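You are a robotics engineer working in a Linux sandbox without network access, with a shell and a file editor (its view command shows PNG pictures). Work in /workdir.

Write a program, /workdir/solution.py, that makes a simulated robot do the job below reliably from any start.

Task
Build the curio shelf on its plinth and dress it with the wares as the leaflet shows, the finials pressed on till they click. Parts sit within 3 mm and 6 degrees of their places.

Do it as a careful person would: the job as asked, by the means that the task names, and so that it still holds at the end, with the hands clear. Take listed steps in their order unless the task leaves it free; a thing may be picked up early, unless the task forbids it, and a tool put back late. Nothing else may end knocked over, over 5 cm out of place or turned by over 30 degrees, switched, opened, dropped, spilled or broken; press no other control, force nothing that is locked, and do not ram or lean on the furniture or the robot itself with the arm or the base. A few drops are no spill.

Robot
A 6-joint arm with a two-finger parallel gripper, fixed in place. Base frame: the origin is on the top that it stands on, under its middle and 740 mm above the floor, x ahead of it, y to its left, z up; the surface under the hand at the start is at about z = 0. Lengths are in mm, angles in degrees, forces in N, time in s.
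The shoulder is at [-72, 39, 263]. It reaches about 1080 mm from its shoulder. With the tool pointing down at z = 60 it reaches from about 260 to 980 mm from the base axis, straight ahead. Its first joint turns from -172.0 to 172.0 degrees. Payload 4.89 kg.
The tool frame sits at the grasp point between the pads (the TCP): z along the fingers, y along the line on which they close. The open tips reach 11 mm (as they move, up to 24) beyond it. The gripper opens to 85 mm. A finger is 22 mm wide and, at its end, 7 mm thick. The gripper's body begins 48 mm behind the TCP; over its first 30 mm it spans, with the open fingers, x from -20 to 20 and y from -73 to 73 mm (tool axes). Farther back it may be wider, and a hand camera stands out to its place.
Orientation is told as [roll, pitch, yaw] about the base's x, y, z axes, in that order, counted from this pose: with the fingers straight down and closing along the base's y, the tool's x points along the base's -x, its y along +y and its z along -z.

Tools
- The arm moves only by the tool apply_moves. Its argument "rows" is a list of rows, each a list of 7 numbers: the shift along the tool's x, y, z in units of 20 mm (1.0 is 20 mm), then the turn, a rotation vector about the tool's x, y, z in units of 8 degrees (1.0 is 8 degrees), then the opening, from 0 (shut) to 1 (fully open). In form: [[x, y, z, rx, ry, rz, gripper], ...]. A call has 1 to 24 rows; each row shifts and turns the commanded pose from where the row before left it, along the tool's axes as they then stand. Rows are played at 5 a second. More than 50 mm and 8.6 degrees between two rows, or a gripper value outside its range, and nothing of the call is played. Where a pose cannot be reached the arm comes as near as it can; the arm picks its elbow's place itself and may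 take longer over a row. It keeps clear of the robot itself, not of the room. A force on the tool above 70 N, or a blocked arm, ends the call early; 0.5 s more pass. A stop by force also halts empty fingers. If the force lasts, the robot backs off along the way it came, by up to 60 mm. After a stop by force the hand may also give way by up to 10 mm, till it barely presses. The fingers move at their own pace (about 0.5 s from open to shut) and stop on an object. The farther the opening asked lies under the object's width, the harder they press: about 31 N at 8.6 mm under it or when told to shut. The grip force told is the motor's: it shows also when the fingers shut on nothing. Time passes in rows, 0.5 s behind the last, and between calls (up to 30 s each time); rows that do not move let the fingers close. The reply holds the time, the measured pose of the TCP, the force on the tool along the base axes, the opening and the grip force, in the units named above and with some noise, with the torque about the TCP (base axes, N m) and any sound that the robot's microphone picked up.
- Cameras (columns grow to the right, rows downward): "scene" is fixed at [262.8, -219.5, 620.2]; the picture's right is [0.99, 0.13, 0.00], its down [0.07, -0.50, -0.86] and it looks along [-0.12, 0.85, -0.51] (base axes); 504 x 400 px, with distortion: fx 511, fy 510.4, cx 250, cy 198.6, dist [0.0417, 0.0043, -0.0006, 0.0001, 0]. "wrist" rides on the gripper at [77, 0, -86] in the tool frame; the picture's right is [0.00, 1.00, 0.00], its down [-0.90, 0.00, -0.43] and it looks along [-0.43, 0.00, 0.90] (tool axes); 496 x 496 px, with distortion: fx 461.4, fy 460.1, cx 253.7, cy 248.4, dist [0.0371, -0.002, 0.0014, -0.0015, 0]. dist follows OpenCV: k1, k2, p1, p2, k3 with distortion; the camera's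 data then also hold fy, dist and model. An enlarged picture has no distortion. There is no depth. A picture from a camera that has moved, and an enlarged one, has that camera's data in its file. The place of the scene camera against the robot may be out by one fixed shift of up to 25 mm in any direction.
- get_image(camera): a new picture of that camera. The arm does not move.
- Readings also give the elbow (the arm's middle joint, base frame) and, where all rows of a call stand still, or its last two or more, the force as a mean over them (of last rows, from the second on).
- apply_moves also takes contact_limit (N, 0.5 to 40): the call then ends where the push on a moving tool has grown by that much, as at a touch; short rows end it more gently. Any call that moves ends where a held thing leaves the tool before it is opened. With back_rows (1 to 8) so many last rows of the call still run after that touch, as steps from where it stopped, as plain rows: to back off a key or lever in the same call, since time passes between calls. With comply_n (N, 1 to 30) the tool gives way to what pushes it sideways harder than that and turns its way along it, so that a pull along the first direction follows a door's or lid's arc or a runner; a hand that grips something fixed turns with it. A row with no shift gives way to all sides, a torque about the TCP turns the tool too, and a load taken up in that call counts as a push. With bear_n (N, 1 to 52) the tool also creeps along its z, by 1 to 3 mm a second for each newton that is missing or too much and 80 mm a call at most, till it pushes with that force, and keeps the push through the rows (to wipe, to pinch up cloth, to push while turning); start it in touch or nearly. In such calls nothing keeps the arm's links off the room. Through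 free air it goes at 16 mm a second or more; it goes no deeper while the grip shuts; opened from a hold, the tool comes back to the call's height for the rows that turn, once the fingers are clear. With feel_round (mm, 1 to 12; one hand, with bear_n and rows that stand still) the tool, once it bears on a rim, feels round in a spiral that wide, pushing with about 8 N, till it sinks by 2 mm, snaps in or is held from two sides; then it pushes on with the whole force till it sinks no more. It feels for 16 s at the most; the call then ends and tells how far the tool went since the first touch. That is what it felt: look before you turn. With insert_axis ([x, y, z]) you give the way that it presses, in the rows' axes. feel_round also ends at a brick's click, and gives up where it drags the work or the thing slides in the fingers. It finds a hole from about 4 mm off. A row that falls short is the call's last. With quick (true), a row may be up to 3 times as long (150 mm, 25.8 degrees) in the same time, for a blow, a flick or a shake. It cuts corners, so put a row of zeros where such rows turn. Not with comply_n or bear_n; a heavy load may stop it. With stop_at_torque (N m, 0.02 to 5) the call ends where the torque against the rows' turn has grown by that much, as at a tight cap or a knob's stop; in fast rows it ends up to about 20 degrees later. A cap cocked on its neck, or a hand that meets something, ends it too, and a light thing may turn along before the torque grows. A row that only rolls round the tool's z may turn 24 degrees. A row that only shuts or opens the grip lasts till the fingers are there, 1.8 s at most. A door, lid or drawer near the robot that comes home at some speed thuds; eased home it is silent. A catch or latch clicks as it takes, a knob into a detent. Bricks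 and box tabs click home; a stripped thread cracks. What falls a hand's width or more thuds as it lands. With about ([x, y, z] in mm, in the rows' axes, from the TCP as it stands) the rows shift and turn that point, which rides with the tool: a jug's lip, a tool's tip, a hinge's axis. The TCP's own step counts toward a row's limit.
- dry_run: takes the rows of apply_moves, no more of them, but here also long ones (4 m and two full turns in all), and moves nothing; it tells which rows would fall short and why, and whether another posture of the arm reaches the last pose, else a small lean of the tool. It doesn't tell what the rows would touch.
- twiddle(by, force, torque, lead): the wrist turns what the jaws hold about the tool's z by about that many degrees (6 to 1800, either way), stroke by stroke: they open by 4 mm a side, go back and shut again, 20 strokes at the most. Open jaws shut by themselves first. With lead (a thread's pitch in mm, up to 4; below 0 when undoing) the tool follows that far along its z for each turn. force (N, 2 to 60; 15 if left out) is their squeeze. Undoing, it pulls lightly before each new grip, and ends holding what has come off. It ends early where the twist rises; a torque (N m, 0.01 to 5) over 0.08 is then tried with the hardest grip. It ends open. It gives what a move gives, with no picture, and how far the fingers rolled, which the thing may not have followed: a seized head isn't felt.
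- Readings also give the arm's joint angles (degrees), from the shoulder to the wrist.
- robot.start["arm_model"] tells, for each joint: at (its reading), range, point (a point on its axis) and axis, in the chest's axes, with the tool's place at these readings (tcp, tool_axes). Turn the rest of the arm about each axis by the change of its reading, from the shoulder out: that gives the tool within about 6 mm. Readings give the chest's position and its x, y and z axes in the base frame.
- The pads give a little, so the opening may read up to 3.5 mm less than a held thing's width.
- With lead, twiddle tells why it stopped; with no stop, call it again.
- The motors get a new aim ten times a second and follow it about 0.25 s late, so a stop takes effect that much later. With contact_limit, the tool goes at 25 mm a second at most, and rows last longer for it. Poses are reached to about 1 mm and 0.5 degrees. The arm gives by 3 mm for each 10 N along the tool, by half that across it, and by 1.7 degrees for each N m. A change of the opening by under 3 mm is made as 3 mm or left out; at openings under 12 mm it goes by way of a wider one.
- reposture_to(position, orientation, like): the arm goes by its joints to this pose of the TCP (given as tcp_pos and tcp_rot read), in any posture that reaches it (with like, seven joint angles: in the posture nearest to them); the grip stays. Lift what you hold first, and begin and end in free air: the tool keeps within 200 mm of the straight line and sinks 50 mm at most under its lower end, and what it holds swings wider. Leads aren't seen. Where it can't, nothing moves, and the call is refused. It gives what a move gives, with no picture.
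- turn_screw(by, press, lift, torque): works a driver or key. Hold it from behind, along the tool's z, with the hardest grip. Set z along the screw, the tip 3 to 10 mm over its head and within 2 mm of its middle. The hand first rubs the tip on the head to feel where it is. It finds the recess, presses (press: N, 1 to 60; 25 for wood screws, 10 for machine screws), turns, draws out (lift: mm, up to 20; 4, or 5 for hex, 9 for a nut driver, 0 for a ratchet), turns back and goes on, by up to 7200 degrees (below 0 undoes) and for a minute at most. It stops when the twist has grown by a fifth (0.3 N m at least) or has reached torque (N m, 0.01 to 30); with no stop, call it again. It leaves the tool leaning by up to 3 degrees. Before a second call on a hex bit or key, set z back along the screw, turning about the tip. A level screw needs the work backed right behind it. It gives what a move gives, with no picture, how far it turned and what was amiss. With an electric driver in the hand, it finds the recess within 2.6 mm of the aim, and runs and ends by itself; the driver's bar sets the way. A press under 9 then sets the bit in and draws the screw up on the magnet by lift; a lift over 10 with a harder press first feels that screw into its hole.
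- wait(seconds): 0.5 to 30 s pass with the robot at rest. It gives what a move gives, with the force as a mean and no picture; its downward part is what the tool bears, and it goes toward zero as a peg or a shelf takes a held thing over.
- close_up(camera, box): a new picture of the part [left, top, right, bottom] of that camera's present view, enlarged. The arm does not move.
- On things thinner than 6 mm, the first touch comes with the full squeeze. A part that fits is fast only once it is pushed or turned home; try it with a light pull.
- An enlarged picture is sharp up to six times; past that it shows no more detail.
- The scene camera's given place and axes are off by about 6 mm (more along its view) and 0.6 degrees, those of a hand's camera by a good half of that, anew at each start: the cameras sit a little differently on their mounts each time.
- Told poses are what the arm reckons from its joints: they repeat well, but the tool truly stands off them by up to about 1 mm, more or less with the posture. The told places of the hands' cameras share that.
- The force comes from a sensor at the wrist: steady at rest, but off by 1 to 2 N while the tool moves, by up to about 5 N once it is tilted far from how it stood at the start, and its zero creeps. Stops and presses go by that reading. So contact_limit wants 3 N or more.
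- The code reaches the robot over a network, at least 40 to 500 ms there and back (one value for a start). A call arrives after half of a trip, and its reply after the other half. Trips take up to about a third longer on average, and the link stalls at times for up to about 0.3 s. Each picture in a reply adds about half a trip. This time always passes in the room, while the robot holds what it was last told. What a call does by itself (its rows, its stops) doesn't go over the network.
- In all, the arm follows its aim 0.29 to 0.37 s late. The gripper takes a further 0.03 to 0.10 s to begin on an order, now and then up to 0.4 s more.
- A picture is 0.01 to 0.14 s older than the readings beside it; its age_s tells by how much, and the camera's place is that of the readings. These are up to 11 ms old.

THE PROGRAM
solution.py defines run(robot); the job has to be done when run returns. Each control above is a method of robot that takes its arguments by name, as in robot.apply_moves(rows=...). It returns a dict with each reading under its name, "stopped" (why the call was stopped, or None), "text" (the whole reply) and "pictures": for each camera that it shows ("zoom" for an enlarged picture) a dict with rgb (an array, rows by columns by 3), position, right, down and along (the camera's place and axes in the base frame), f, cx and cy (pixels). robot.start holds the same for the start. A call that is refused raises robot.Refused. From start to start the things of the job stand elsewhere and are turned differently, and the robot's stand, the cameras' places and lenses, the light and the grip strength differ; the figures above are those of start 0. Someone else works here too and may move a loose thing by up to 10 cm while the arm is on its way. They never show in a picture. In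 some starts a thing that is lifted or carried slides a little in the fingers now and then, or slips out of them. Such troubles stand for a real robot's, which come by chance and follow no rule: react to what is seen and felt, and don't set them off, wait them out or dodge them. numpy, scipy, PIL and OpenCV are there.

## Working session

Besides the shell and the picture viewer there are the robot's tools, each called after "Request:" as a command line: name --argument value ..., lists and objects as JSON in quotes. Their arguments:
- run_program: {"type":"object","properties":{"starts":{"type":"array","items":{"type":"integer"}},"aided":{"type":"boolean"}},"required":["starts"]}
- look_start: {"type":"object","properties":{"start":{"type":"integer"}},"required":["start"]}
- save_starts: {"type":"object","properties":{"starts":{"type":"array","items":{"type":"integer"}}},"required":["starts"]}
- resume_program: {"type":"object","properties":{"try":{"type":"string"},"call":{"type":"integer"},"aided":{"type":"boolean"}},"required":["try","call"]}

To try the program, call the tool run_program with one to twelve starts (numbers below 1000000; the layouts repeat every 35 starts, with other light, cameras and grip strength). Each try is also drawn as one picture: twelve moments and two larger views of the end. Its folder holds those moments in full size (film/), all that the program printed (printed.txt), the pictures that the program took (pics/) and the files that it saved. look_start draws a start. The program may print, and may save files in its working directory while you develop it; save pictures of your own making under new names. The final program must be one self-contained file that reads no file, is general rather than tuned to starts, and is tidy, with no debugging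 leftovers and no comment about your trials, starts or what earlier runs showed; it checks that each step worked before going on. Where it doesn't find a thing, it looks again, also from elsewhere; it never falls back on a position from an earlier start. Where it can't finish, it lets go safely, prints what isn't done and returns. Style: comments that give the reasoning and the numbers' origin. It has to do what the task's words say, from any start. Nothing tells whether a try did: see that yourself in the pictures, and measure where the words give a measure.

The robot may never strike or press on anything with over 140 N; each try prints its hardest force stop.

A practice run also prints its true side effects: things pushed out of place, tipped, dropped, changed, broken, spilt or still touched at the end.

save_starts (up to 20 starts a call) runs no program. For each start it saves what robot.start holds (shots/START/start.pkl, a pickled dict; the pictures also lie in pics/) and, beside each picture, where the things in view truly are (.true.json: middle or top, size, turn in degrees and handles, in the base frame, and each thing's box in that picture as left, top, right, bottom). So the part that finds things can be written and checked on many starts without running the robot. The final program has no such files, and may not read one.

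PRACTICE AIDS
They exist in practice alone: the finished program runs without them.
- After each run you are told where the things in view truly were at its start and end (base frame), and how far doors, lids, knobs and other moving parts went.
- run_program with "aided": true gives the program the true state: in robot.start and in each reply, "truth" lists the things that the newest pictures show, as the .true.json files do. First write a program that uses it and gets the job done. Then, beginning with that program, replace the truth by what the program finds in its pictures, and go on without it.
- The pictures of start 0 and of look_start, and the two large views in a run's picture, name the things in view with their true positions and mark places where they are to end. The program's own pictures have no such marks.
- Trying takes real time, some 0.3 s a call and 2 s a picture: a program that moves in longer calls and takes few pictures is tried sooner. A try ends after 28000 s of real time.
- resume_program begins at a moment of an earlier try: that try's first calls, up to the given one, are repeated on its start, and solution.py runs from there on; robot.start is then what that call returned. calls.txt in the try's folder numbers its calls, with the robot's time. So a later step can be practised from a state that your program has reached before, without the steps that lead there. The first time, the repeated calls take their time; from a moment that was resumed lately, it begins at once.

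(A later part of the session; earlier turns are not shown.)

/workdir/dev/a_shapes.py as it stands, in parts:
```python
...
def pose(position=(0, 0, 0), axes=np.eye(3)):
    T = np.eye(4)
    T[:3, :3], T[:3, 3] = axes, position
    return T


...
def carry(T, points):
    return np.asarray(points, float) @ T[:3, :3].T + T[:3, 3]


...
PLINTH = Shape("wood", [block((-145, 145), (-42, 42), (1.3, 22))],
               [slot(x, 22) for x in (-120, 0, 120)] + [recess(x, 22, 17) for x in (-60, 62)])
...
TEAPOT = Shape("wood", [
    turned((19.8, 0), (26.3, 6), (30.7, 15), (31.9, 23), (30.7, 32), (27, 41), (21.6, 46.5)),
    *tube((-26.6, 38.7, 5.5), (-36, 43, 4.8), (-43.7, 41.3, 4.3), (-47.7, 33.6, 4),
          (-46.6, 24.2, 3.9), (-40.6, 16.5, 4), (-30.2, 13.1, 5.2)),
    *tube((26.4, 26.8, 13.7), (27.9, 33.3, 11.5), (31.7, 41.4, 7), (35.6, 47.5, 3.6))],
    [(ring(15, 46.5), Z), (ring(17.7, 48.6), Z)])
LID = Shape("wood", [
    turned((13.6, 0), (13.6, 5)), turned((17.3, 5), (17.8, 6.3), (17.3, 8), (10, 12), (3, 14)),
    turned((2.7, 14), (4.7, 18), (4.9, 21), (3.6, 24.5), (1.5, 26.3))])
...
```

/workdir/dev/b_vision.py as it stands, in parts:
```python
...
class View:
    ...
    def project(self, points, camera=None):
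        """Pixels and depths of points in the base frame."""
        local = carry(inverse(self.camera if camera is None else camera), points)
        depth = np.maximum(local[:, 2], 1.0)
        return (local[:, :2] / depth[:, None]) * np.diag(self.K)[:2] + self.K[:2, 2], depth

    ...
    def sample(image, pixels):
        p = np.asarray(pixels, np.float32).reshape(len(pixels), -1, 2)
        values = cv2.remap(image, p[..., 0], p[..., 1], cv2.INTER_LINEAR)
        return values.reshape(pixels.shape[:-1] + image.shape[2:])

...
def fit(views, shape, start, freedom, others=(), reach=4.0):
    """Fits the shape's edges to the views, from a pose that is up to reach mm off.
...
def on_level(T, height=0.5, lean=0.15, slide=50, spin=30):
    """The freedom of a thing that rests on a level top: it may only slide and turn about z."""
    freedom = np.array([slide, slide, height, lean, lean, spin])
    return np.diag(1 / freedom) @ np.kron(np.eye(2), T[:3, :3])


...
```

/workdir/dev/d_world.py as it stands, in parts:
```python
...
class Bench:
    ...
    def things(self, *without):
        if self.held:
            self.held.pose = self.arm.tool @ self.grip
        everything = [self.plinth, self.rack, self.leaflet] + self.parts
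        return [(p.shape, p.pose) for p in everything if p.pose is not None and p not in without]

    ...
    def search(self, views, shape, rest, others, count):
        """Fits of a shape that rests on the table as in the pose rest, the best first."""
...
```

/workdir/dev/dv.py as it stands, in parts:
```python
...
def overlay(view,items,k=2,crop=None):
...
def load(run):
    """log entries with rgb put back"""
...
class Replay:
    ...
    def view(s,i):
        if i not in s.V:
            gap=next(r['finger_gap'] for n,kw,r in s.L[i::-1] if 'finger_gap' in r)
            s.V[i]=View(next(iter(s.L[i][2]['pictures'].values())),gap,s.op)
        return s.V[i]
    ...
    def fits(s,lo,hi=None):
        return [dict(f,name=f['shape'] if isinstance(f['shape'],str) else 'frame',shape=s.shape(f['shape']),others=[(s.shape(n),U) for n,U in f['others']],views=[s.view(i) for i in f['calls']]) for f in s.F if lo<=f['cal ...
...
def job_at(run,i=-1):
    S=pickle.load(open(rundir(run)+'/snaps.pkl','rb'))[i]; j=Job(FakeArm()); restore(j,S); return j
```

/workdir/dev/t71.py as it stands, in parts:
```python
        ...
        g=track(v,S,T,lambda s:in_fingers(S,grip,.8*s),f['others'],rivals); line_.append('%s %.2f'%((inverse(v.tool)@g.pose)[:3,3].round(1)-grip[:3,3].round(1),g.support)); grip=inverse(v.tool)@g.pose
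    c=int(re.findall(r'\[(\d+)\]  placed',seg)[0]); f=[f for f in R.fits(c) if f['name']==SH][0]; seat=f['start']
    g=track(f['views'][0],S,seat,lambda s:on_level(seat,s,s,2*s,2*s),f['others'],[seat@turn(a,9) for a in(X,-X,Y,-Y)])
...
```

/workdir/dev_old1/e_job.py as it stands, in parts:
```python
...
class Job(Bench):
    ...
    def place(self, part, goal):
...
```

```bash
cd /workdir/dev; cat > t86.py <<'E'
"""offset of top board / teapot / lid in the plinth frame from the two inspect views, against truth"""
from dv import *
import glob,re
PL={'top shelf board':(-20,191),'show teapot':(-26.5,214),'show teapot lid':(-20,243.2)}
rows=[]
for d in sorted(sum((glob.glob(f'/workdir/runs/{a}*') for a in sys.argv[1:]),[])):
    run=os.path.basename(d); tr=open(d+'/trace.txt').read()
    m=re.findall(r'\[(\d+)\] inspect 2',tr)
    if not m or not glob.glob(d+'/pics/*.png'): continue
    R=Replay(run); j=job_at(run); L=R.L
    if not all(p.done for p in j.parts): continue
    calls=[i for i,(n,k,r) in enumerate(L) if r['pictures']][-2:]
    V=[R.view(i) for i in calls]
    T=[t for n,k,r in L for t in r.get('truth') or []]
    if not T: continue
    P=[t for t in T if t['name']=='shelf plinth'][-1]; ex=j.plinth.pose[:2,0]
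    pl=fit(V,PLINTH,j.plinth.pose,on_level(j.plinth.pose,2,0.1,3,1),j.things(j.plinth),3)
    out=[]
    for (name,(x,z)),p in zip(PL.items(),(j.parts[12],j.parts[15],j.parts[16])):
        t=[t for t in T if t['name']==name][-1]; dd=np.array(t['centre'][:2])-P['centre'][:2]
        true=np.array([dd@ex-x,dd@(-ex[1],ex[0])])
        f=fit(V,p.shape,p.pose,on_level(p.pose,2,0.2,3,1),j.things(p),3)
        est=(inverse(pl.pose)@f.pose)[:2,3]-p.place[:2,3]
        bel=(inverse(j.plinth.pose)@p.pose)[:2,3]-p.place[:2,3]
        out+=[true,est,bel]
    rows.append(np.concatenate(out)); print(run[-12:],np.round(rows[-1],1),'%.2f'%pl.support,flush=True)
A=np.array(rows); np.save('/tmp/t86.npy',A)
for k,n in enumerate(PL):
    t,e,b=A[:,6*k:6*k+2],A[:,6*k+2:6*k+4],A[:,6*k+4:6*k+6]
    print(n,'true rms',np.sqrt((t**2).mean(0)),'mean',t.mean(0),'| est err rms',np.sqrt(((t-e)**2).mean(0)),'mean',(e-t).mean(0),'| belief err rms',np.sqrt(((t-b)**2).mean(0)))
E
OMP_NUM_THREADS=1 python3 t86.py 054 055 057
```

```text
054_start108 [ 0.   0.9 -0.4  0.6  0.   0.   0.1  1.  -0.6  0.8 -0.1 -0.1  0.7  1.7  0.5 -0.1  0.2  0.5] 0.94
054_start109 [-0.2 -0.7  0.2 -1.1 -0.  -0.   0.2 -0.8 -1.1 -2.3 -0.7 -0.   0.2 -2.7 -1.  -2.3 -0.4 -1.5] 0.95
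054_start110 [ 0.2 -0.  -0.7  0.1  0.  -0.   0.3 -0.7 -0.2  0.2  0.6 -0.6  0.9 -0.7 -0.7 -0.4  1.5 -0.7] 0.82
054_start111 [-2.1 -0.8 -1.3  0.1 -0.   0.  -1.  -0.7 -1.   0.2  0.1 -1.  -2.7 -2.1 -2.7 -1.4 -1.1 -0.7] 0.72
054_start112 [-1.  -1.1 -1.   0.2  0.  -0.  -1.5 -1.1 -1.3 -0.6 -0.1 -0.5 -1.  -1.1 -1.1  0.4  0.2 -0.3] 0.88
054_start113 [-0.5 -0.5 -0.7 -0.8 -0.  -0.  -1.1 -0.5  0.1 -1.6  0.1 -0.2 -0.5  0.9  0.3  0.6  0.8  1. ] 0.88
054_start115 [-0.4 -0.1 -0.6 -0.  -0.   0.   0.2  1.1  0.   0.3  0.2  0.6  0.6 -0.3  0.5  0.2  0.7 -0.6] 0.75
054_start117 [-0.2  0.9 -0.2  0.   0.1 -0.  -0.8  1.2 -0.9  0.6 -0.4  0.1 -0.1 -0.1 -0.3 -0.   0.1 -0.1] 0.89
054_start118 [ 0.   1.1 -1.3  0.6 -0.1 -0.  -1.5  1.5 -1.9  0.3 -0.5  0.1 -1.9  3.2 -2.3  1.4 -0.6  0.1] 0.83
054_start119 [-1.2  0.  -1.1 -0.5  0.  -0.  -0.7  0.9 -0.5 -0.9  0.6 -0.4 -1.1  1.  -0.2  1.4  0.7 -1. ] 0.68
055_start114 [-0.4  0.5 -0.7  0.8 -0.1  0.   0.   0.5 -0.4  0.6  0.3 -0.   0.6  0.7 -1.2  2.   0.1  0.1] 0.87
055_start116 [-1.   0.2 -0.8 -0.1 -0.   0.  -1.5 -0.7 -0.5 -1.6 -0.2 -1.  -1.   0.2 -1.1 -0.1  0.2 -0.6] 0.92
055_start120 [-1.3 -0.6 -0.9  1.4 -0.1 -0.  -1.9  0.2 -1.2  1.4 -0.3 -0.  -0.6  0.2 -1.   1.   0.4  0.7] 0.81
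055_start121 [ 0.  -0.1 -0.6  0.8 -0.1  0.  -0.5  0.8 -1.2  1.6 -0.2  0.2  0.  -0.1 -1.   1.2 -0.   0.8] 0.83
055_start122 [-0.1  1.3 -0.1 -0.2  0.1  0.  -0.6  1.1 -0.6  0.  -0.3  0.1 -0.1  1.3 -0.5  0.5  0.1  0.3] 0.87
055_start124 [-1.2 -0.9 -1.   1.  -0.1 -0.  -0.4 -0.8 -1.8  1.1  0.3 -0.1 -2.  -1.6 -2.6  0.2 -0.5  0.1] 0.85
055_start125 [ 0.6  0.4 -0.1 -0.2  0.   0.   0.7  0.1  0.9  1.1  0.4  0.2  1.2  1.3  1.1  0.9  1.2  0.5] 0.81
055_start126 [ 0.1 -1.9 -0.3 -0.7 -0.   0.  -0.5 -1.6 -0.5 -1.4 -0.5 -0.5  0.1 -1.9  0.  -0.1 -0.2 -0.3] 0.94
055_start127 [-0.   0.3  0.1  0.5  0.   0.  -0.6  1.  -1.1  0.8 -0.2 -0.  -1.1  1.2 -1.   2.   0.4 -0.1] 0.83
055_start128 [-0.8  2.2 -0.3  1.1 -0.   0.  -0.6  2.7 -0.4  2.3  0.1  0.6 -1.7  2.6 -1.3  1.5  0.   1.1] 0.87
055_start129 [-1.2 -0.5 -1.8  0.3 -0.1 -0.  -1.9 -1.6 -1.6 -1.5 -0.2 -0.7 -1.3 -1.5 -2.4  0.9  0.4 -0.7] 0.87
057_start109 [-1.2 -1.  -0.4 -1.  -0.  -0.  -0.8 -1.1 -0.5 -1.7  0.2  0.2 -1.2 -1.  -0.4 -0.2  0.3 -0. ] 0.93
057_start130 [ 0.2  0.8 -0.5  0.7  0.  -0.   0.3  0.3 -1.5  1.3 -0.3 -0.3 -1.3 -0.6 -2.1  0.7 -0.  -0.5] 0.83
057_start131 [-1.2  1.6 -1.1 -0.2 -0.1  0.  -1.1  1.  -0.8 -1.3  0.2 -0.2 -2.6  0.2 -2.8 -1.2 -0.4 -0.1] 0.84
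057_start133 [ 0.2  0.1  0.7  0.1  0.1 -0.  -0.4 -0.4  0.4 -0.5 -0.3 -0.  -0.5 -0.7 -0.4 -0.7 -0.2  0.3] 0.85
057_start134 [-0.   1.  -0.4  0.3 -0.  -0.   0.5  0.9 -0.6  0.8  0.7 -0.5 -0.   1.   1.4 -0.5  2.2 -0.5] 0.79
057_start135 [-1.2  1.8 -1.1 -0.2  0.  -0.  -1.1  1.2 -0.5  0.4  0.5  0.1 -1.2  0.4 -2.   1.3  0.5 -0.4] 0.85
057_start136 [-0.6  0.4 -0.  -0.   0.1  0.  -0.5  0.6 -0.6 -0.6 -0.1  0.3  0.   1.2 -0.1 -1.3 -0.4  0.2] 0.93
057_start137 [-1.2  1.  -1.3  0.4 -0.  -0.  -0.8  1.2 -1.5  1.1 -0.4  1.1 -3.   2.4 -2.6  2.  -1.5  1. ] 0.80
057_start138 [-0.2 -0.5 -0.4 -0.3 -0.   0.  -0.1 -0.  -0.4  0.4 -0.4  0.2 -1.1 -1.1 -1.9  0.1 -0.3  0. ] 0.87
057_start139 [-0.1 -0.7 -0.8 -0.5  0.  -0.1  0.4 -1.3  0.7 -2.2  0.2 -0.5 -2.1 -1.6 -2.1 -1.  -0.5  0.1] 0.75
top shelf board true rms [0.81 0.95] mean [-0.52  0.16] | est err rms [0.5  0.93] mean [-0.1  -0.06] | belief err rms [0.79 0.95]
show teapot true rms [0.88 1.06] mean [-0.54  0.18] | est err rms [0.71 0.98] mean [-0.13 -0.21] | belief err rms [0.86 0.89]
show teapot lid true rms [1.32 1.41] mean [-0.76  0.07] | est err rms [0.73 1.19] mean [-0.24  0.21] | belief err rms [1.23 1.19]
```

```bash
cd /workdir/dev; cat > t87.py <<'E'
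"""true offsets in the plinth frame of each piece of woodwork: first seen after placing, and last"""
import pickle,glob,sys,re,numpy as np
np.set_printoptions(precision=2,suppress=True,linewidth=200)
PL=[('medium upright',-120,52),('medium upright',0,52),('tallest upright',120,77),('long shelf board',-48,87),('tall upright',-92,137),('short upright',24,112),('short shelf board',73,137),('short upright',52,162),('top shelf board',-20,191),('brass finial',-110,203.8),('brass finial',70,203.8),('show cup',-60,33.3),('show cup',-44,103.3),('show cup',88,153.3),('bud vase',62,59.3)]
res={}
for d in sorted(sum((glob.glob(f'/workdir/runs/{a}*') for a in sys.argv[1:]),[])):
    L=pickle.load(open(d+'/log.pkl','rb')); T=[(i,t) for i,(n,k,r) in enumerate(L) for t in r.get('truth') or []]
    if not T: continue
    S=pickle.load(open(d+'/snaps.pkl','rb'))[-1]; M=S['parts'][-3]['pose']; ex=M[:2,0]/np.linalg.norm(M[:2,0])
    if not all(p['done'] for p in S['parts'][:17]): continue
    tr=open(d+'/trace.txt').read()
    PP=[(i,t) for i,t in T if t['name']=='shelf plinth']; P=PP[-1][1]
    marks={k:[int(x) for x in re.findall(r'\[(\d+)\] == '+k,tr)][-1] for k in ('top board','left finial','right finial','teapot')}
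    for name,x,z in PL:
        c=[(i,np.array([(np.array(t['centre'][:2])-P['centre'][:2])@ex-x,(np.array(t['centre'][:2])-P['centre'][:2])@(-ex[1],ex[0]),t['centre'][2]-z])) for i,t in T if t['name']==name]
        c=[v for v in c if np.abs(v[1][:2]).max()<5 and abs(v[1][2])<1]
        for k,m in list(marks.items())+[('end',1e9)]:
            cc=[v for v in c if v[0]<=m]
            if cc: res.setdefault((name,x),{}).setdefault(k,[]).append(cc[-1][1][:2])
for k,v in res.items(): print('%-24s'%(k[0]+str(k[1])),' | '.join(f'{n[:5]} n{len(a)} {np.mean(a,0)} sd{np.std(a,0)}' for n,a in v.items() if n in('left finial','teapot','end')))
E
python3 t87.py 052 053 054 055 057
```

```text
medium upright-120       left  n33 [ 0.05 -0.08] sd[0.41 0.83] | teapo n33 [ 0.04 -0.06] sd[0.4  0.87] | end n33 [ 0.08 -0.1 ] sd[0.42 0.85]
medium upright0          left  n33 [ 0.05 -0.08] sd[0.34 0.46] | teapo n33 [ 0.03 -0.08] sd[0.37 0.43] | end n33 [ 0.08 -0.08] sd[0.41 0.49]
tallest upright120       left  n33 [0.04 0.25] sd[0.44 0.81] | teapo n33 [-0.26  0.2 ] sd[0.38 0.81] | end n33 [-0.16  0.3 ] sd[0.36 0.81]
long shelf board-48      left  n33 [ 0.12 -0.08] sd[0.54 0.57] | teapo n33 [-0.06 -0.02] sd[0.48 0.57] | end n33 [ 0.01 -0.01] sd[0.52 0.62]
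tall upright-92          left  n33 [ 0.17 -0.04] sd[0.61 0.96] | teapo n33 [-0.15 -0.02] sd[0.58 0.77] | end n33 [0.06 0.06] sd[0.6  0.85]
short upright24          left  n33 [0.03 0.01] sd[0.59 0.7 ] | teapo n33 [-0.29  0.16] sd[0.53 0.71] | end n33 [-0.22  0.17] sd[0.5 0.7]
short shelf board73      left  n33 [0.12 0.17] sd[0.69 0.64] | teapo n33 [-0.4  0.2] sd[0.63 0.63] | end n33 [-0.25  0.19] sd[0.6  0.64]
short upright52          left  n33 [0.03 0.04] sd[0.78 0.91] | teapo n33 [-0.53  0.05] sd[0.72 0.84] | end n33 [-0.4   0.04] sd[0.67 0.86]
top shelf board-20       left  n33 [ 0.24 -0.05] sd[0.79 0.97] | teapo n33 [-0.62  0.11] sd[0.63 0.81] | end n33 [-0.51  0.14] sd[0.61 0.96]
show cup-60              left  n33 [0.09 0.01] sd[0.64 0.87] | teapo n33 [ 0.1  -0.02] sd[0.64 0.91] | end n33 [ 0.1  -0.02] sd[0.64 0.91]
show cup-44              left  n33 [0.39 0.07] sd[0.94 0.94] | teapo n33 [0.27 0.15] sd[0.89 0.98] | end n33 [0.33 0.15] sd[0.92 1.  ]
show cup88               left  n33 [0.17 0.09] sd[1.01 0.77] | teapo n33 [-0.38  0.22] sd[0.98 0.78] | end n33 [-0.11  0.18] sd[1.04 0.79]
bud vase62               left  n33 [ 0.48 -0.  ] sd[0.93 0.94] | teapo n33 [ 0.48 -0.  ] sd[0.93 0.94] | end n33 [ 0.48 -0.  ] sd[0.93 0.94]
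brass finial-110         teapo n6 [-0.3  -0.15] sd[0.73 0.59] | end n6 [-0.3  -0.15] sd[0.73 0.59]
brass finial70           teapo n6 [-0.95 -0.1 ] sd[0.72 1.09] | end n7 [-0.72 -0.12] sd[0.71 0.91]
```

```bash
cd /workdir/dev; cat > t88.py <<'E'
import glob,sys,re,pickle,numpy as np
np.set_printoptions(precision=1,suppress=True,linewidth=220)
def vec(l): return np.array([float(x) for x in re.search(r'\[([^\]]*)\]',l[l.index(']')+1:]).group(1).split()])
rows=[]
for d in sorted(sum((glob.glob(f'/workdir/runs/{a}*') for a in sys.argv[2:]),[])):
    tr=open(d+'/trace.txt').read()
    if f'== {sys.argv[1]} put_home' not in tr: continue
    seg=tr[tr.rindex(f'== {sys.argv[1]} put_home'):].split('\n')
    k=next((i for i,l in enumerate(seg) if ' placed ' in l),None)
    if k is None: continue
    seg=seg[:k+1]; L=pickle.load(open(d+'/log.pkl','rb')); S=pickle.load(open(d+'/snaps.pkl','rb'))[-1]; M=S['parts'][-3]['pose']
    c=int(seg[-1][1:seg[-1].index(']')]); cam=next(iter(L[c][2]['pictures'].values())); al=M[:3,:3].T@np.array(cam['along'])
    b=[vec(l)[:2] for l in seg if ' bearer ' in l]; h=sum(vec(l)[:3] for l in seg if ' held ' in l)
    dn=vec([l for l in seg if ' down ' in l][-1]); p=vec(seg[-1])
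    print(d[-12:],'cam along',al[:2]/.43,'bearer',*b,'held',h,'down',dn[:3],'placed',p[:3]); rows.append(np.r_[b[0],b[-1],p[:3],p[:2]@al[:2]/.43,p[:2]@(-al[1],al[0])/.43])
print(np.mean(rows,0),np.std(rows,0))
E
python3 t88.py lid 055 057;python3 t88.py teapot 055 057 | tail -1
```

```text
055_start114 cam along [1.  0.2] bearer [ 0.  -0.1] [-0.1  0.1] [ 0. -0.] held [-0.8  0.6 -0.4] down [-0.1  0.3  0.1] placed [0.  0.  1.7]
055_start116 cam along [1.  0.2] bearer [ 0.2 -0.3] [-0.2  0.1] [-0.  0.] [-0.1 -0.2] held [-0.4  0.1  0.1] down [-0.2 -0.1  0.2] placed [ 0.5 -0.1  0.2]
055_start120 cam along [1.  0.2] bearer [0. 0.] [-0.1  0. ] [-0.1 -0.1] held [ 0.3  0.6 -0.5] down [-0.3 -0.2  0.5] placed [-0.4  0.1  3.2]
055_start121 cam along [1.  0.2] bearer [-0.2  0. ] [-0.1  0. ] [ 0.5 -0.2] held [ 0.3  0.8 -0.2] down [-0.1 -0.2  0.7] placed [-0.   0.5  0.3]
055_start122 cam along [1.  0.2] bearer [-0.1  0.1] [-0.3 -0. ] [ 0.1 -0.4] held [ 0.9  0.7 -0.5] down [ 0.  -0.5  0.9] placed [0.2 0.3 0.2]
055_start124 cam along [1.3 0.2] bearer [ 1.2 -0. ] [ 0.1 -0. ] [-1.2  0. ] held [0.1 0.8 0.9] down [ 0.4 -0.1  1.3] placed [-0.7  0.1  0. ]
055_start125 cam along [0.9 0.5] bearer [0.1 0.1] [-0.1  0. ] [ 0.  -0.1] held [ 0.1 -1.1 -0.4] down [-0.1  0.3  0.6] placed [-0.1 -0.   3.1]
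055_start126 cam along [ 0.9 -1.1] bearer [-0.2 -0.1] [-0.   0.1] [-0.  0.] held [0.3 0.7 0. ] down [-0.4  0.3  0.9] placed [ 0.  -0.1  0.2]
055_start127 cam along [1.  0.2] bearer [-0.1 -0.1] [-0.   0.1] [-0.   0.1] held [-0.9 -0.5 -0.2] down [ 0.5 -0.1  0.3] placed [ 0.3 -0.   0.2]
055_start128 cam along [-0.3  1. ] bearer [0.5 0.7] [-0.  0.] [-0.  -0.1] held [-0.3  1.1 -0.4] down [-0.2  0.5  0.4] placed [-0.1  0.9  0.2]
055_start129 cam along [1.  0.2] bearer [-0.1 -0. ] [ 0.  -0.1] [-0.1  0. ] held [ 1.1  0.4 -0.4] down [0.2 0.4 0.4] placed [ 0.4 -0.3  0.2]
057_start109 cam along [-0. -1.] bearer [-0.2  0.2] [ 0. -0.] [0. 0.] [0.  0.1] held [ 0.7  0.2 -0. ] down [-0.1  0.2  1.1] placed [ 0.2 -0.2  0.2]
057_start130 cam along [1.  0.2] bearer [ 0. -0.] [-0. -0.] [-0.2  0. ] held [ 0.5  0.5 -0.2] down [-0.2  0.4  0.5] placed [ 0.1 -0.3  0.1]
057_start131 cam along [1.  0.2] bearer [-0.1  0.2] [-0.1 -0.1] [ 0.1 -0.2] held [ 0.2  0.7 -0.2] down [-0.2  0.1  1.1] placed [-0.5  0.   0.1]
057_start133 cam along [0.9 0.5] bearer [-0.3 -0.2] [0. 0.] [-0.1  0.1] held [-1.   0.1 -0.3] down [-0.6  0.5  0.7] placed [-0.   0.3  0.2]
057_start134 cam along [2.  0.4] bearer [-0.2 -0.1] [ 0.1 -0. ] [0.  0.1] [ 0.6 -0.1] held [-5.1  3.3  0.9] down [-1.5 -0.1 -1.7] placed [4.8 0.6 2.3]
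057_start135 cam along [1.  0.2] bearer [-0.1  0.1] [-0.  0.] [-0.3 -0.2] held [-0.4  0.6  1.9] down [0.5 0.2 1.1] placed [ 0.1 -0.5  0.1]
057_start136 cam along [-1.  -0.2] bearer [-0.2  0.1] [-0.2 -0. ] [0.7 0.2] held [ 0.5 -0.1 -0.1] down [0.1 0.1 0.5] placed [-0.3  0.2  0.2]
057_start137 cam along [-0.3 -0.9] bearer [-0.6  0.2] [-0.1 -0. ] [0.7 0.5] held [-0.4 -0.8  0.6] down [-0.3 -0.3  1. ] placed [-1.4  0.5  0.1]
057_start138 cam along [1.  0.2] bearer [-0.1  0. ] [-0.1  0. ] [-0.  -0.2] held [ 0.  -0.4 -0.2] down [ 0.3 -0.3  0.9] placed [-0.1 -0.1  0.1]
057_start139 cam along [1.  0.2] bearer [-0.  -0.1] [-0.1  0. ] [ 0.1 -0.1] held [ 0.   0.1 -0.3] down [-0.3  0.5  1. ] placed [-0.6  0.2 -0. ]
[-0.   0.   0.  -0.   0.1  0.1  0.6  0.5 -0.1] [0.4 0.2 0.4 0.2 1.1 0.3 1.  2.1 0.4]
[-0.2  0.   0.   0.   0.  -0.1  0.3 -0.  -0. ] [0.2 0.1 0.2 0.  0.3 0.3 0.2 0.3 0.4]
```

```bash
cd /workdir/dev; python3 - <<'E'
import glob,pickle,numpy as np
for s in (139,131,137,130,135,138):
    d=glob.glob(f'/workdir/runs/057*{s}')[0]; L=pickle.load(open(d+'/log.pkl','rb')); tr=open(d+'/trace.txt').read()
    c0=int(tr[:tr.rindex('== lid put_home')].split('[')[-1].split(']')[0]); last=None; print(s)
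    for i,(n,k,r) in enumerate(L):
        if i>c0+8 and r.get('truth') and r['pictures']:
            v=[(t['name'][-6:],t['centre'],t['yaw'],t['tilt']) for t in r['truth'] if 'teapot' in t['name']]
            print('  ',i,n,r.get('t'),v)
E
```

```text
139
   695 close_up None [('teapot', [266.0, -530.0, 214.0], -87.0, 0), ('ot lid', [297.0, -843.0, 43.0], -112.0, 0)]
   698 get_image None [('teapot', [266.0, -530.0, 214.0], -87.0, 0), ('ot lid', [266.0, -536.0, 273.0], -106.0, 0)]
   700 get_image None [('teapot', [266.0, -530.0, 214.0], -87.0, 0), ('ot lid', [266.0, -536.0, 256.0], -106.0, 0)]
   717 get_image None [('teapot', [266.0, -531.0, 214.0], -87.0, 0), ('ot lid', [266.0, -535.0, 243.0], -106.0, 0)]
   720 get_image None [('teapot', [266.0, -531.0, 214.0], -87.0, 0), ('ot lid', [266.0, -535.0, 243.0], -106.0, 0)]
   724 get_image None [('teapot', [266.0, -531.0, 214.0], -87.0, 0), ('ot lid', [266.0, -535.0, 243.0], -106.0, 0)]
131
   674 close_up None [('teapot', [584.0, -217.0, 214.0], -45.0, 0), ('ot lid', [812.0, -439.0, 43.0], -147.0, 0)]
   677 get_image None [('teapot', [584.0, -217.0, 214.0], -45.0, 0), ('ot lid', [588.0, -220.0, 272.0], -139.0, 0)]
   679 get_image None [('teapot', [584.0, -217.0, 214.0], -45.0, 0), ('ot lid', [587.0, -221.0, 256.0], -139.0, 0)]
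   696 get_image None [('teapot', [584.0, -217.0, 214.0], -45.0, 0), ('ot lid', [587.0, -221.0, 243.0], -140.0, 0)]
   699 get_image None [('teapot', [584.0, -217.0, 214.0], -45.0, 0), ('ot lid', [587.0, -221.0, 243.0], -140.0, 0)]
   703 get_image None [('teapot', [584.0, -217.0, 214.0], -45.0, 0), ('ot lid', [587.0, -221.0, 243.0], -140.0, 0)]
137
   791 close_up None [('teapot', [94.0, -521.0, 214.0], 12.0, 0), ('ot lid', [304.0, -691.0, 44.0], -25.0, 0)]
   794 get_image None [('teapot', [94.0, -521.0, 214.0], 12.0, 0), ('ot lid', [101.0, -518.0, 274.0], -43.0, 0)]
   796 get_image None [('teapot', [94.0, -521.0, 214.0], 12.0, 0), ('ot lid', [101.0, -518.0, 257.0], -43.0, 0)]
   812 get_image None [('teapot', [95.0, -521.0, 214.0], 12.0, 0), ('ot lid', [99.0, -519.0, 243.0], -44.0, 0)]
   815 get_image None [('teapot', [95.0, -521.0, 214.0], 12.0, 0), ('ot lid', [99.0, -519.0, 243.0], -44.0, 0)]
   818 get_image None [('teapot', [95.0, -521.0, 214.0], 12.0, 0), ('ot lid', [99.0, -519.0, 243.0], -44.0, 0)]
130
   675 close_up None [('teapot', [526.0, -134.0, 214.0], -44.0, 0), ('ot lid', [715.0, -189.0, 43.0], -25.0, 0)]
   678 get_image None [('teapot', [526.0, -134.0, 214.0], -44.0, 0), ('ot lid', [530.0, -139.0, 274.0], -28.0, 0)]
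   680 get_image None [('teapot', [526.0, -134.0, 214.0], -44.0, 0), ('ot lid', [530.0, -139.0, 255.0], -28.0, 0)]
   696 get_image None [('teapot', [527.0, -134.0, 214.0], -44.0, 0), ('ot lid', [530.0, -138.0, 243.0], -28.0, 0)]
   699 get_image None [('teapot', [527.0, -134.0, 214.0], -44.0, 0), ('ot lid', [530.0, -138.0, 243.0], -28.0, 0)]
   703 get_image None [('teapot', [527.0, -134.0, 214.0], -44.0, 0), ('ot lid', [530.0, -138.0, 243.0], -28.0, 0)]
135
   779 close_up None [('teapot', [528.0, -162.0, 214.0], -44.0, 0), ('ot lid', [550.0, -329.0, 44.0], 86.0, 0)]
   782 get_image None [('teapot', [528.0, -162.0, 214.0], -44.0, 0), ('ot lid', [531.0, -166.0, 275.0], 47.0, 0)]
   784 get_image None [('teapot', [528.0, -162.0, 214.0], -44.0, 0), ('ot lid', [531.0, -166.0, 257.0], 47.0, 1)]
   800 get_image None [('teapot', [528.0, -162.0, 214.0], -45.0, 0), ('ot lid', [532.0, -167.0, 243.0], 48.0, 0)]
   803 get_image None [('teapot', [528.0, -162.0, 214.0], -45.0, 0), ('ot lid', [532.0, -167.0, 243.0], 48.0, 0)]
   807 get_image None [('teapot', [528.0, -162.0, 214.0], -45.0, 0), ('ot lid', [532.0, -167.0, 243.0], 48.0, 0)]
138
   670 close_up None [('teapot', [466.0, -105.0, 214.0], -35.0, 0), ('ot lid', [422.0, -222.0, 44.0], 117.0, 0)]
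   673 get_image None [('teapot', [466.0, -105.0, 214.0], -35.0, 0), ('ot lid', [470.0, -108.0, 272.0], 136.0, 0)]
   675 get_image None [('teapot', [466.0, -105.0, 214.0], -35.0, 0), ('ot lid', [470.0, -108.0, 255.0], 136.0, 0)]
   691 get_image None [('teapot', [466.0, -105.0, 214.0], -35.0, 0), ('ot lid', [470.0, -109.0, 243.0], 136.0, 0)]
   694 get_image None [('teapot', [466.0, -105.0, 214.0], -35.0, 0), ('ot lid', [470.0, -109.0, 243.0], 136.0, 0)]
   698 get_image None [('teapot', [466.0, -105.0, 214.0], -35.0, 0), ('ot lid', [470.0, -109.0, 243.0], 136.0, 0)]
```

```bash
cd /workdir; ls; ls start0/pics; python3 - <<'E'
import json,glob
f=sorted(glob.glob('/workdir/shots/*/pics/*.true.json'))[0]; print(f)
J=json.load(open(f)); print(type(J), (list(J.keys()) if isinstance(J,dict) else len(J)))
T=J if isinstance(J,list) else J.get('things')
print({k for t in T for k in t}); print([t['name'] for t in T])
E
ls runs/057_start139/film
```

```text
__pycache__
dev
dev_bak_031
dev_bak_039
dev_bak_041
dev_bak_043
dev_bak_049
dev_bak_054
dev_bak_057
dev_old1
pics
runs
shots
solution.py
start0
tab.py
tab2.py
v
000_scene.json
000_scene.png
000_wrist.json
000_wrist.png
/workdir/shots/0/pics/000_scene.true.json
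<class 'dict'> ['time_s', 'things']
{'centre', 'tilt', 'yaw', 'handles', 'size', 'foot_top_z', 'box', 'name'}
['shelf plinth', 'medium upright', 'medium upright', 'tallest upright', 'short upright', 'tall upright', 'short upright', 'long shelf board', 'short shelf board', 'top shelf board', 'show cup', 'show cup', 'show cup', 'bud vase', 'show teapot', 'show teapot lid']
00_0s.png
01_49s.png
02_105s.png
03_156s.png
04_233s.png
05_358s.png
06_500s.png
07_761s.png
08_896s.png
09_1051s.png
10_1307s.png
11_1458s.png
```

View /workdir/runs/057_start139/film.png

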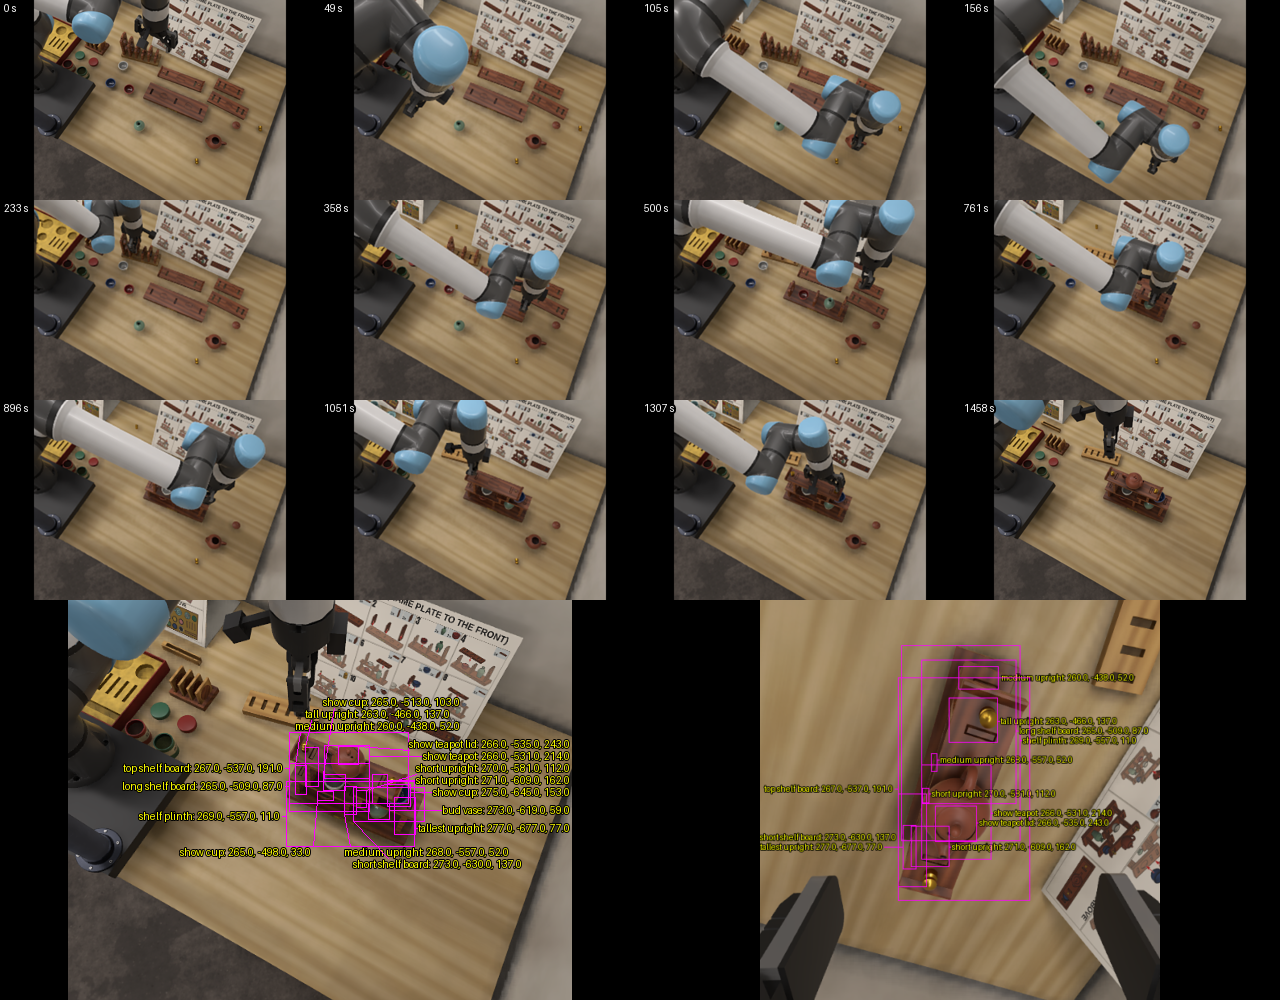

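```bash
cd /workdir/dev; cat > t89.py <<'E'
from dv import *
ims=[]
for run,calls in (('057_start139',(698,700,717)),('057_start137',(794,796,812))):
    R=Replay(run)
    for c in calls:
        v=R.view(c); F=[f for f in R.fits(c) if f['name'] in('TEAPOT','LID')]
        items=[(f['shape'],f['T']) for f in F]; items=[[it for it in items if it[0] is s][-1] for s in (TEAPOT,LID)]
        im=overlay(v,items,4,20); ims.append(cv2.resize(im,(520,520)))
cv2.imwrite('../v/a.png',np.vstack([np.hstack(ims[:3]),np.hstack(ims[3:])]))
E
OMP_NUM_THREADS=1 python3 t89.py
```

```text
(no output)
```

View /workdir/v/a.png

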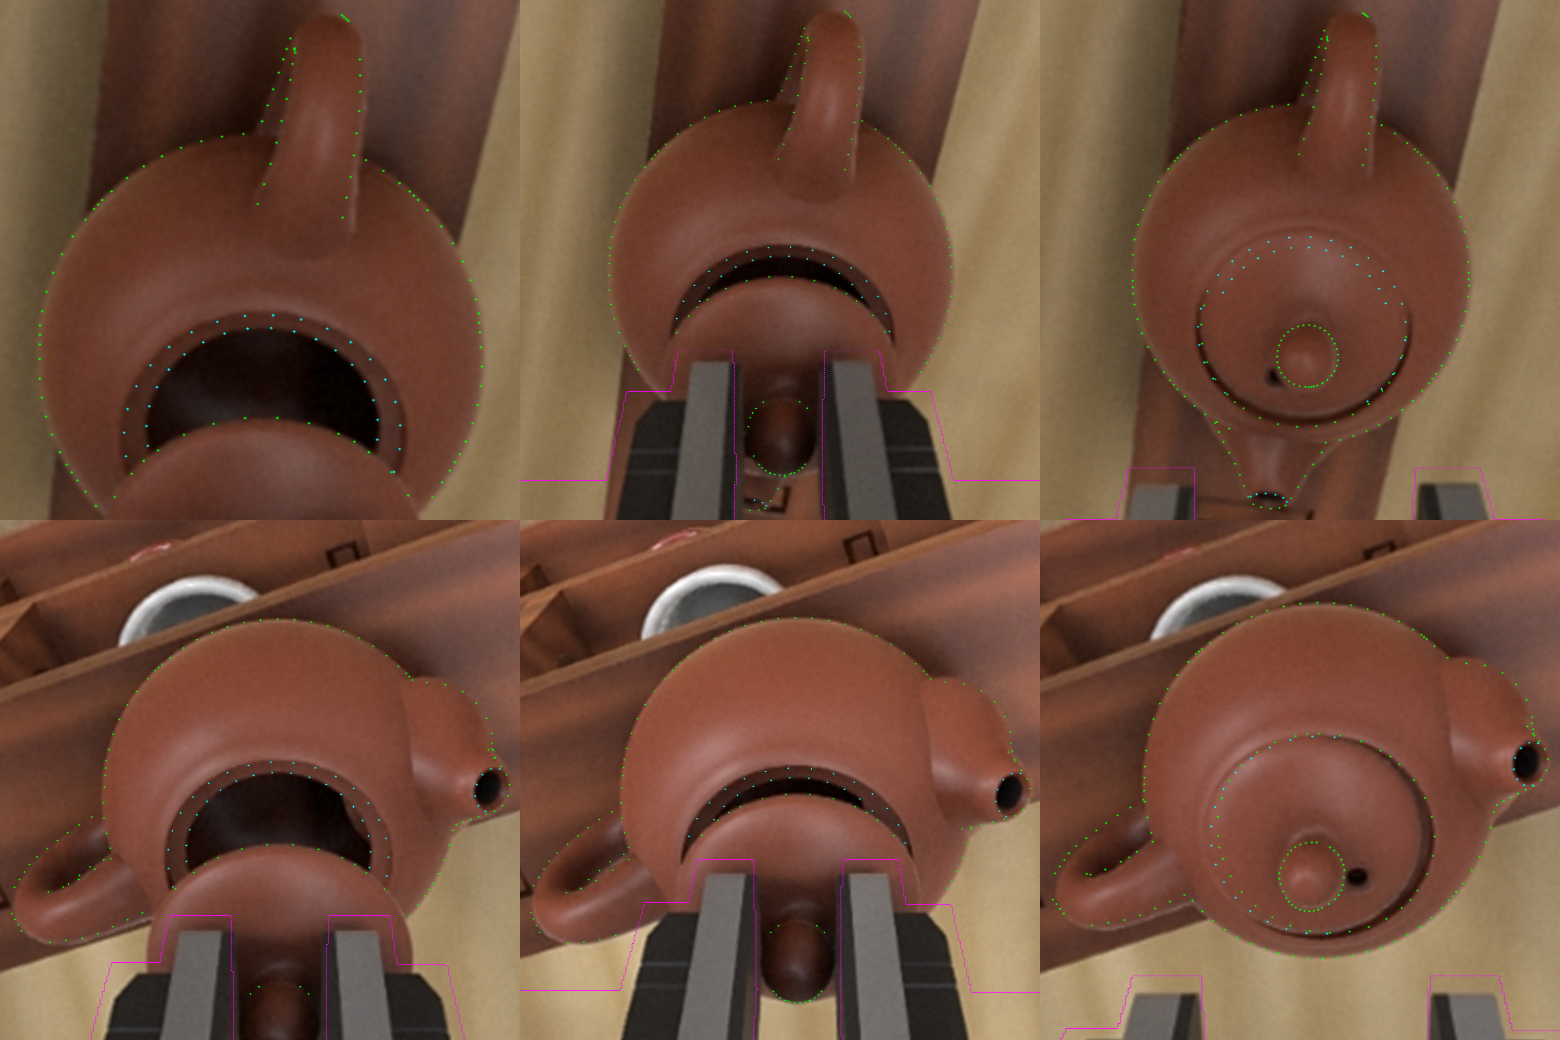

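```bash
cd /workdir/dev; cat > t90.py <<'E'
"""the placed lid, rectified to the level of the mouth, spout to the right"""
from dv import *
import glob,re
ims=[]
for d in sorted(sum((glob.glob(f'/workdir/runs/{a}*') for a in sys.argv[1:]),[])):
    run=os.path.basename(d); tr=open(d+'/trace.txt').read()
    if '== lid put_home' not in tr: continue
    m=re.findall(r'\[(\d+)\]  placed',tr[tr.rindex('== lid put_home'):])
    if not m: continue
    c=int(m[0]); R=Replay(run); v=R.view(c); T=[f for f in R.fits(c) if f['name']=='TEAPOT'][-1]['T']
    g=np.mgrid[24:-24:220j,-24:24:220j]; P=carry(T,np.c_[g[1].ravel(),g[0].ravel(),np.full(g[0].size,48)])
    im=v.sample(v.rgb,v.project(P)[0].reshape(220,220,2))[...,::-1].copy(); im=np.clip(im*1.6,0,255).astype(np.uint8)
    cv2.putText(im,run[:3]+run[-3:],(2,14),0,.5,(255,255,255),1); ims.append(im)
ims+=[ims[0]*0]*(-len(ims)%7)
cv2.imwrite('../v/a.png',np.vstack([np.hstack(ims[i:i+7]) for i in range(0,len(ims),7)]))
E
OMP_NUM_THREADS=1 python3 t90.py 055 057; python3 - <<'E'
import glob,pickle,numpy as np
np.set_printoptions(precision=1,suppress=True,linewidth=200)
for s,a,b in ((139,700,716),(137,796,811),(131,679,695)):
    d=glob.glob(f'/workdir/runs/057*{s}')[0]; L=pickle.load(open(d+'/log.pkl','rb')); M=pickle.load(open(d+'/snaps.pkl','rb'))[-1]['parts'][-3]['pose']; print(s); f0=np.array(L[a+2][2]['ft_force'])
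    for i in range(a+1,b+1):
        r=L[i][2]
        if 'tcp_pos' in r: print('  ',i,M[:3,:3].T@(np.array(r['tcp_pos'])-M[:3,3]),M[:3,:3].T@(np.array(r['ft_force'])-f0),r['finger_gap'])
E
```

```text
139
   701 [-21.1  -2.  282.8] [ 0.   0.1 -0.5] 12.9
   702 [-21.1  -1.8 282.8] [0. 0. 0.] 12.9
   703 [-21.2  -1.8 281.9] [ 0.2  0.4 -0.6] 12.9
   704 [-22.3  -1.3 280.6] [ 0.3  0.2 -0.2] 12.9
   705 [-21.5  -0.8 279.7] [ 0.5 -0.  -0.3] 12.9
   706 [-21.9  -2.  277.7] [ 0.5  0.4 -0.2] 12.9
   707 [-22.   -1.8 276.8] [ 0.7  0.6 -0.1] 12.9
   708 [-21.8  -1.8 275.6] [ 0.8  0.2 -0.6] 12.9
   709 [-20.8  -1.5 274.4] [ 0.4  0.2 -0.8] 12.9
   710 [-22.3  -0.9 273.8] [ 1.   0.4 -0.4] 12.9
   711 [-21.8  -1.9 272.3] [ 0.6  0.6 -0.6] 12.9
   712 [-21.7  -1.9 271.3] [ 0.5  0.7 -0.6] 12.9
   713 [-22.2  -1.2 270.3] [0.6 0.2 1.6] 12.9
   714 [-21.5  -1.  270.1] [ 0.1 -0.4  5. ] 12.9
   715 [-21.6  -1.  270.2] [ 0.4 -0.2 -0.2] 26.0
   716 [-21.8  -1.2 323.8] [ 0.1  0.3 -0.7] 26.0
137
   797 [-20.1   0.2 281. ] [0.4 0.2 0.1] 12.2
   798 [-20.    0.1 281.1] [0. 0. 0.] 12.2
   799 [-19.8   0.  279. ] [-0.1  0.1 -0.2] 12.2
   800 [-20.2   0.1 278. ] [-0.4  0.1  0. ] 12.2
   801 [-20.    0.2 276.9] [-0.   0.4  0.2] 12.2
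   802 [-20.9  -0.5 275.8] [-0.   0.3  0.2] 12.2
   803 [-20.    0.1 274.9] [ 0.1  0.1 -0.2] 12.2
   804 [-19.3  -0.9 273.7] [ 0.3  0.6 -0.3] 12.2
   805 [-20.9  -0.6 272.3] [ 0.4  0.3 -0.2] 12.2
   806 [-19.9   0.4 271.1] [ 0.   0.2 -0.3] 12.2
   807 [-20.1   0.2 270.1] [ 0.1 -0.1 -0.1] 12.2
   808 [-19.4  -0.5 269.2] [ 0.1  0.3 -0.2] 12.2
   809 [-20.6  -0.3 267.8] [ 0.1 -0.   1.8] 12.2
   810 [-20.6  -0.3 267.7] [-0.1  0.5 -0.2] 25.5
   811 [-20.6  -0.5 322.4] [ 0.   0.1 -0.4] 25.5
131
   680 [-20.5   0.8 281.1] [-0.4 -0.2 -0.4] 12.8
   681 [-20.5   0.8 281.1] [0. 0. 0.] 12.8
   682 [-20.6   2.2 280. ] [-0.9 -0.3 -0.9] 12.8
   683 [-20.6   1.2 278.9] [ 0.3 -0.6  0.5] 12.8
   684 [-20.6   1.2 278.1] [-0.1 -0.8 -0. ] 12.8
   685 [-20.5   1.  276.8] [-0.6 -0.3 -0.8] 12.8
   686 [-20.8   0.8 275.4] [ 0.1  0.1 -1.1] 12.8
   687 [-20.7   0.9 274.6] [ 0.4 -0.4 -0.8] 12.8
   688 [-20.9   0.9 273.4] [ 0.6  0.1 -0.5] 12.8
   689 [-20.8   1.  271.4] [ 0.4 -0.2 -0.3] 12.8
   690 [-20.8   1.  270.4] [ 0.2 -0.5 -1.1] 12.8
   691 [-20.9   1.1 269.5] [-0.  -0.3 -0.9] 12.8
   692 [-20.8   1.1 268.5] [ 0.3 -0.4  0.6] 12.8
   693 [-20.7   1.1 268.4] [ 0.4 -0.   2.5] 12.8
   694 [-21.5   0.9 266.9] [ 0.9  0.6 -0. ] 26.0
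   695 [-20.8   0.9 322. ] [-0.1 -0.3 -1.4] 26.0
```

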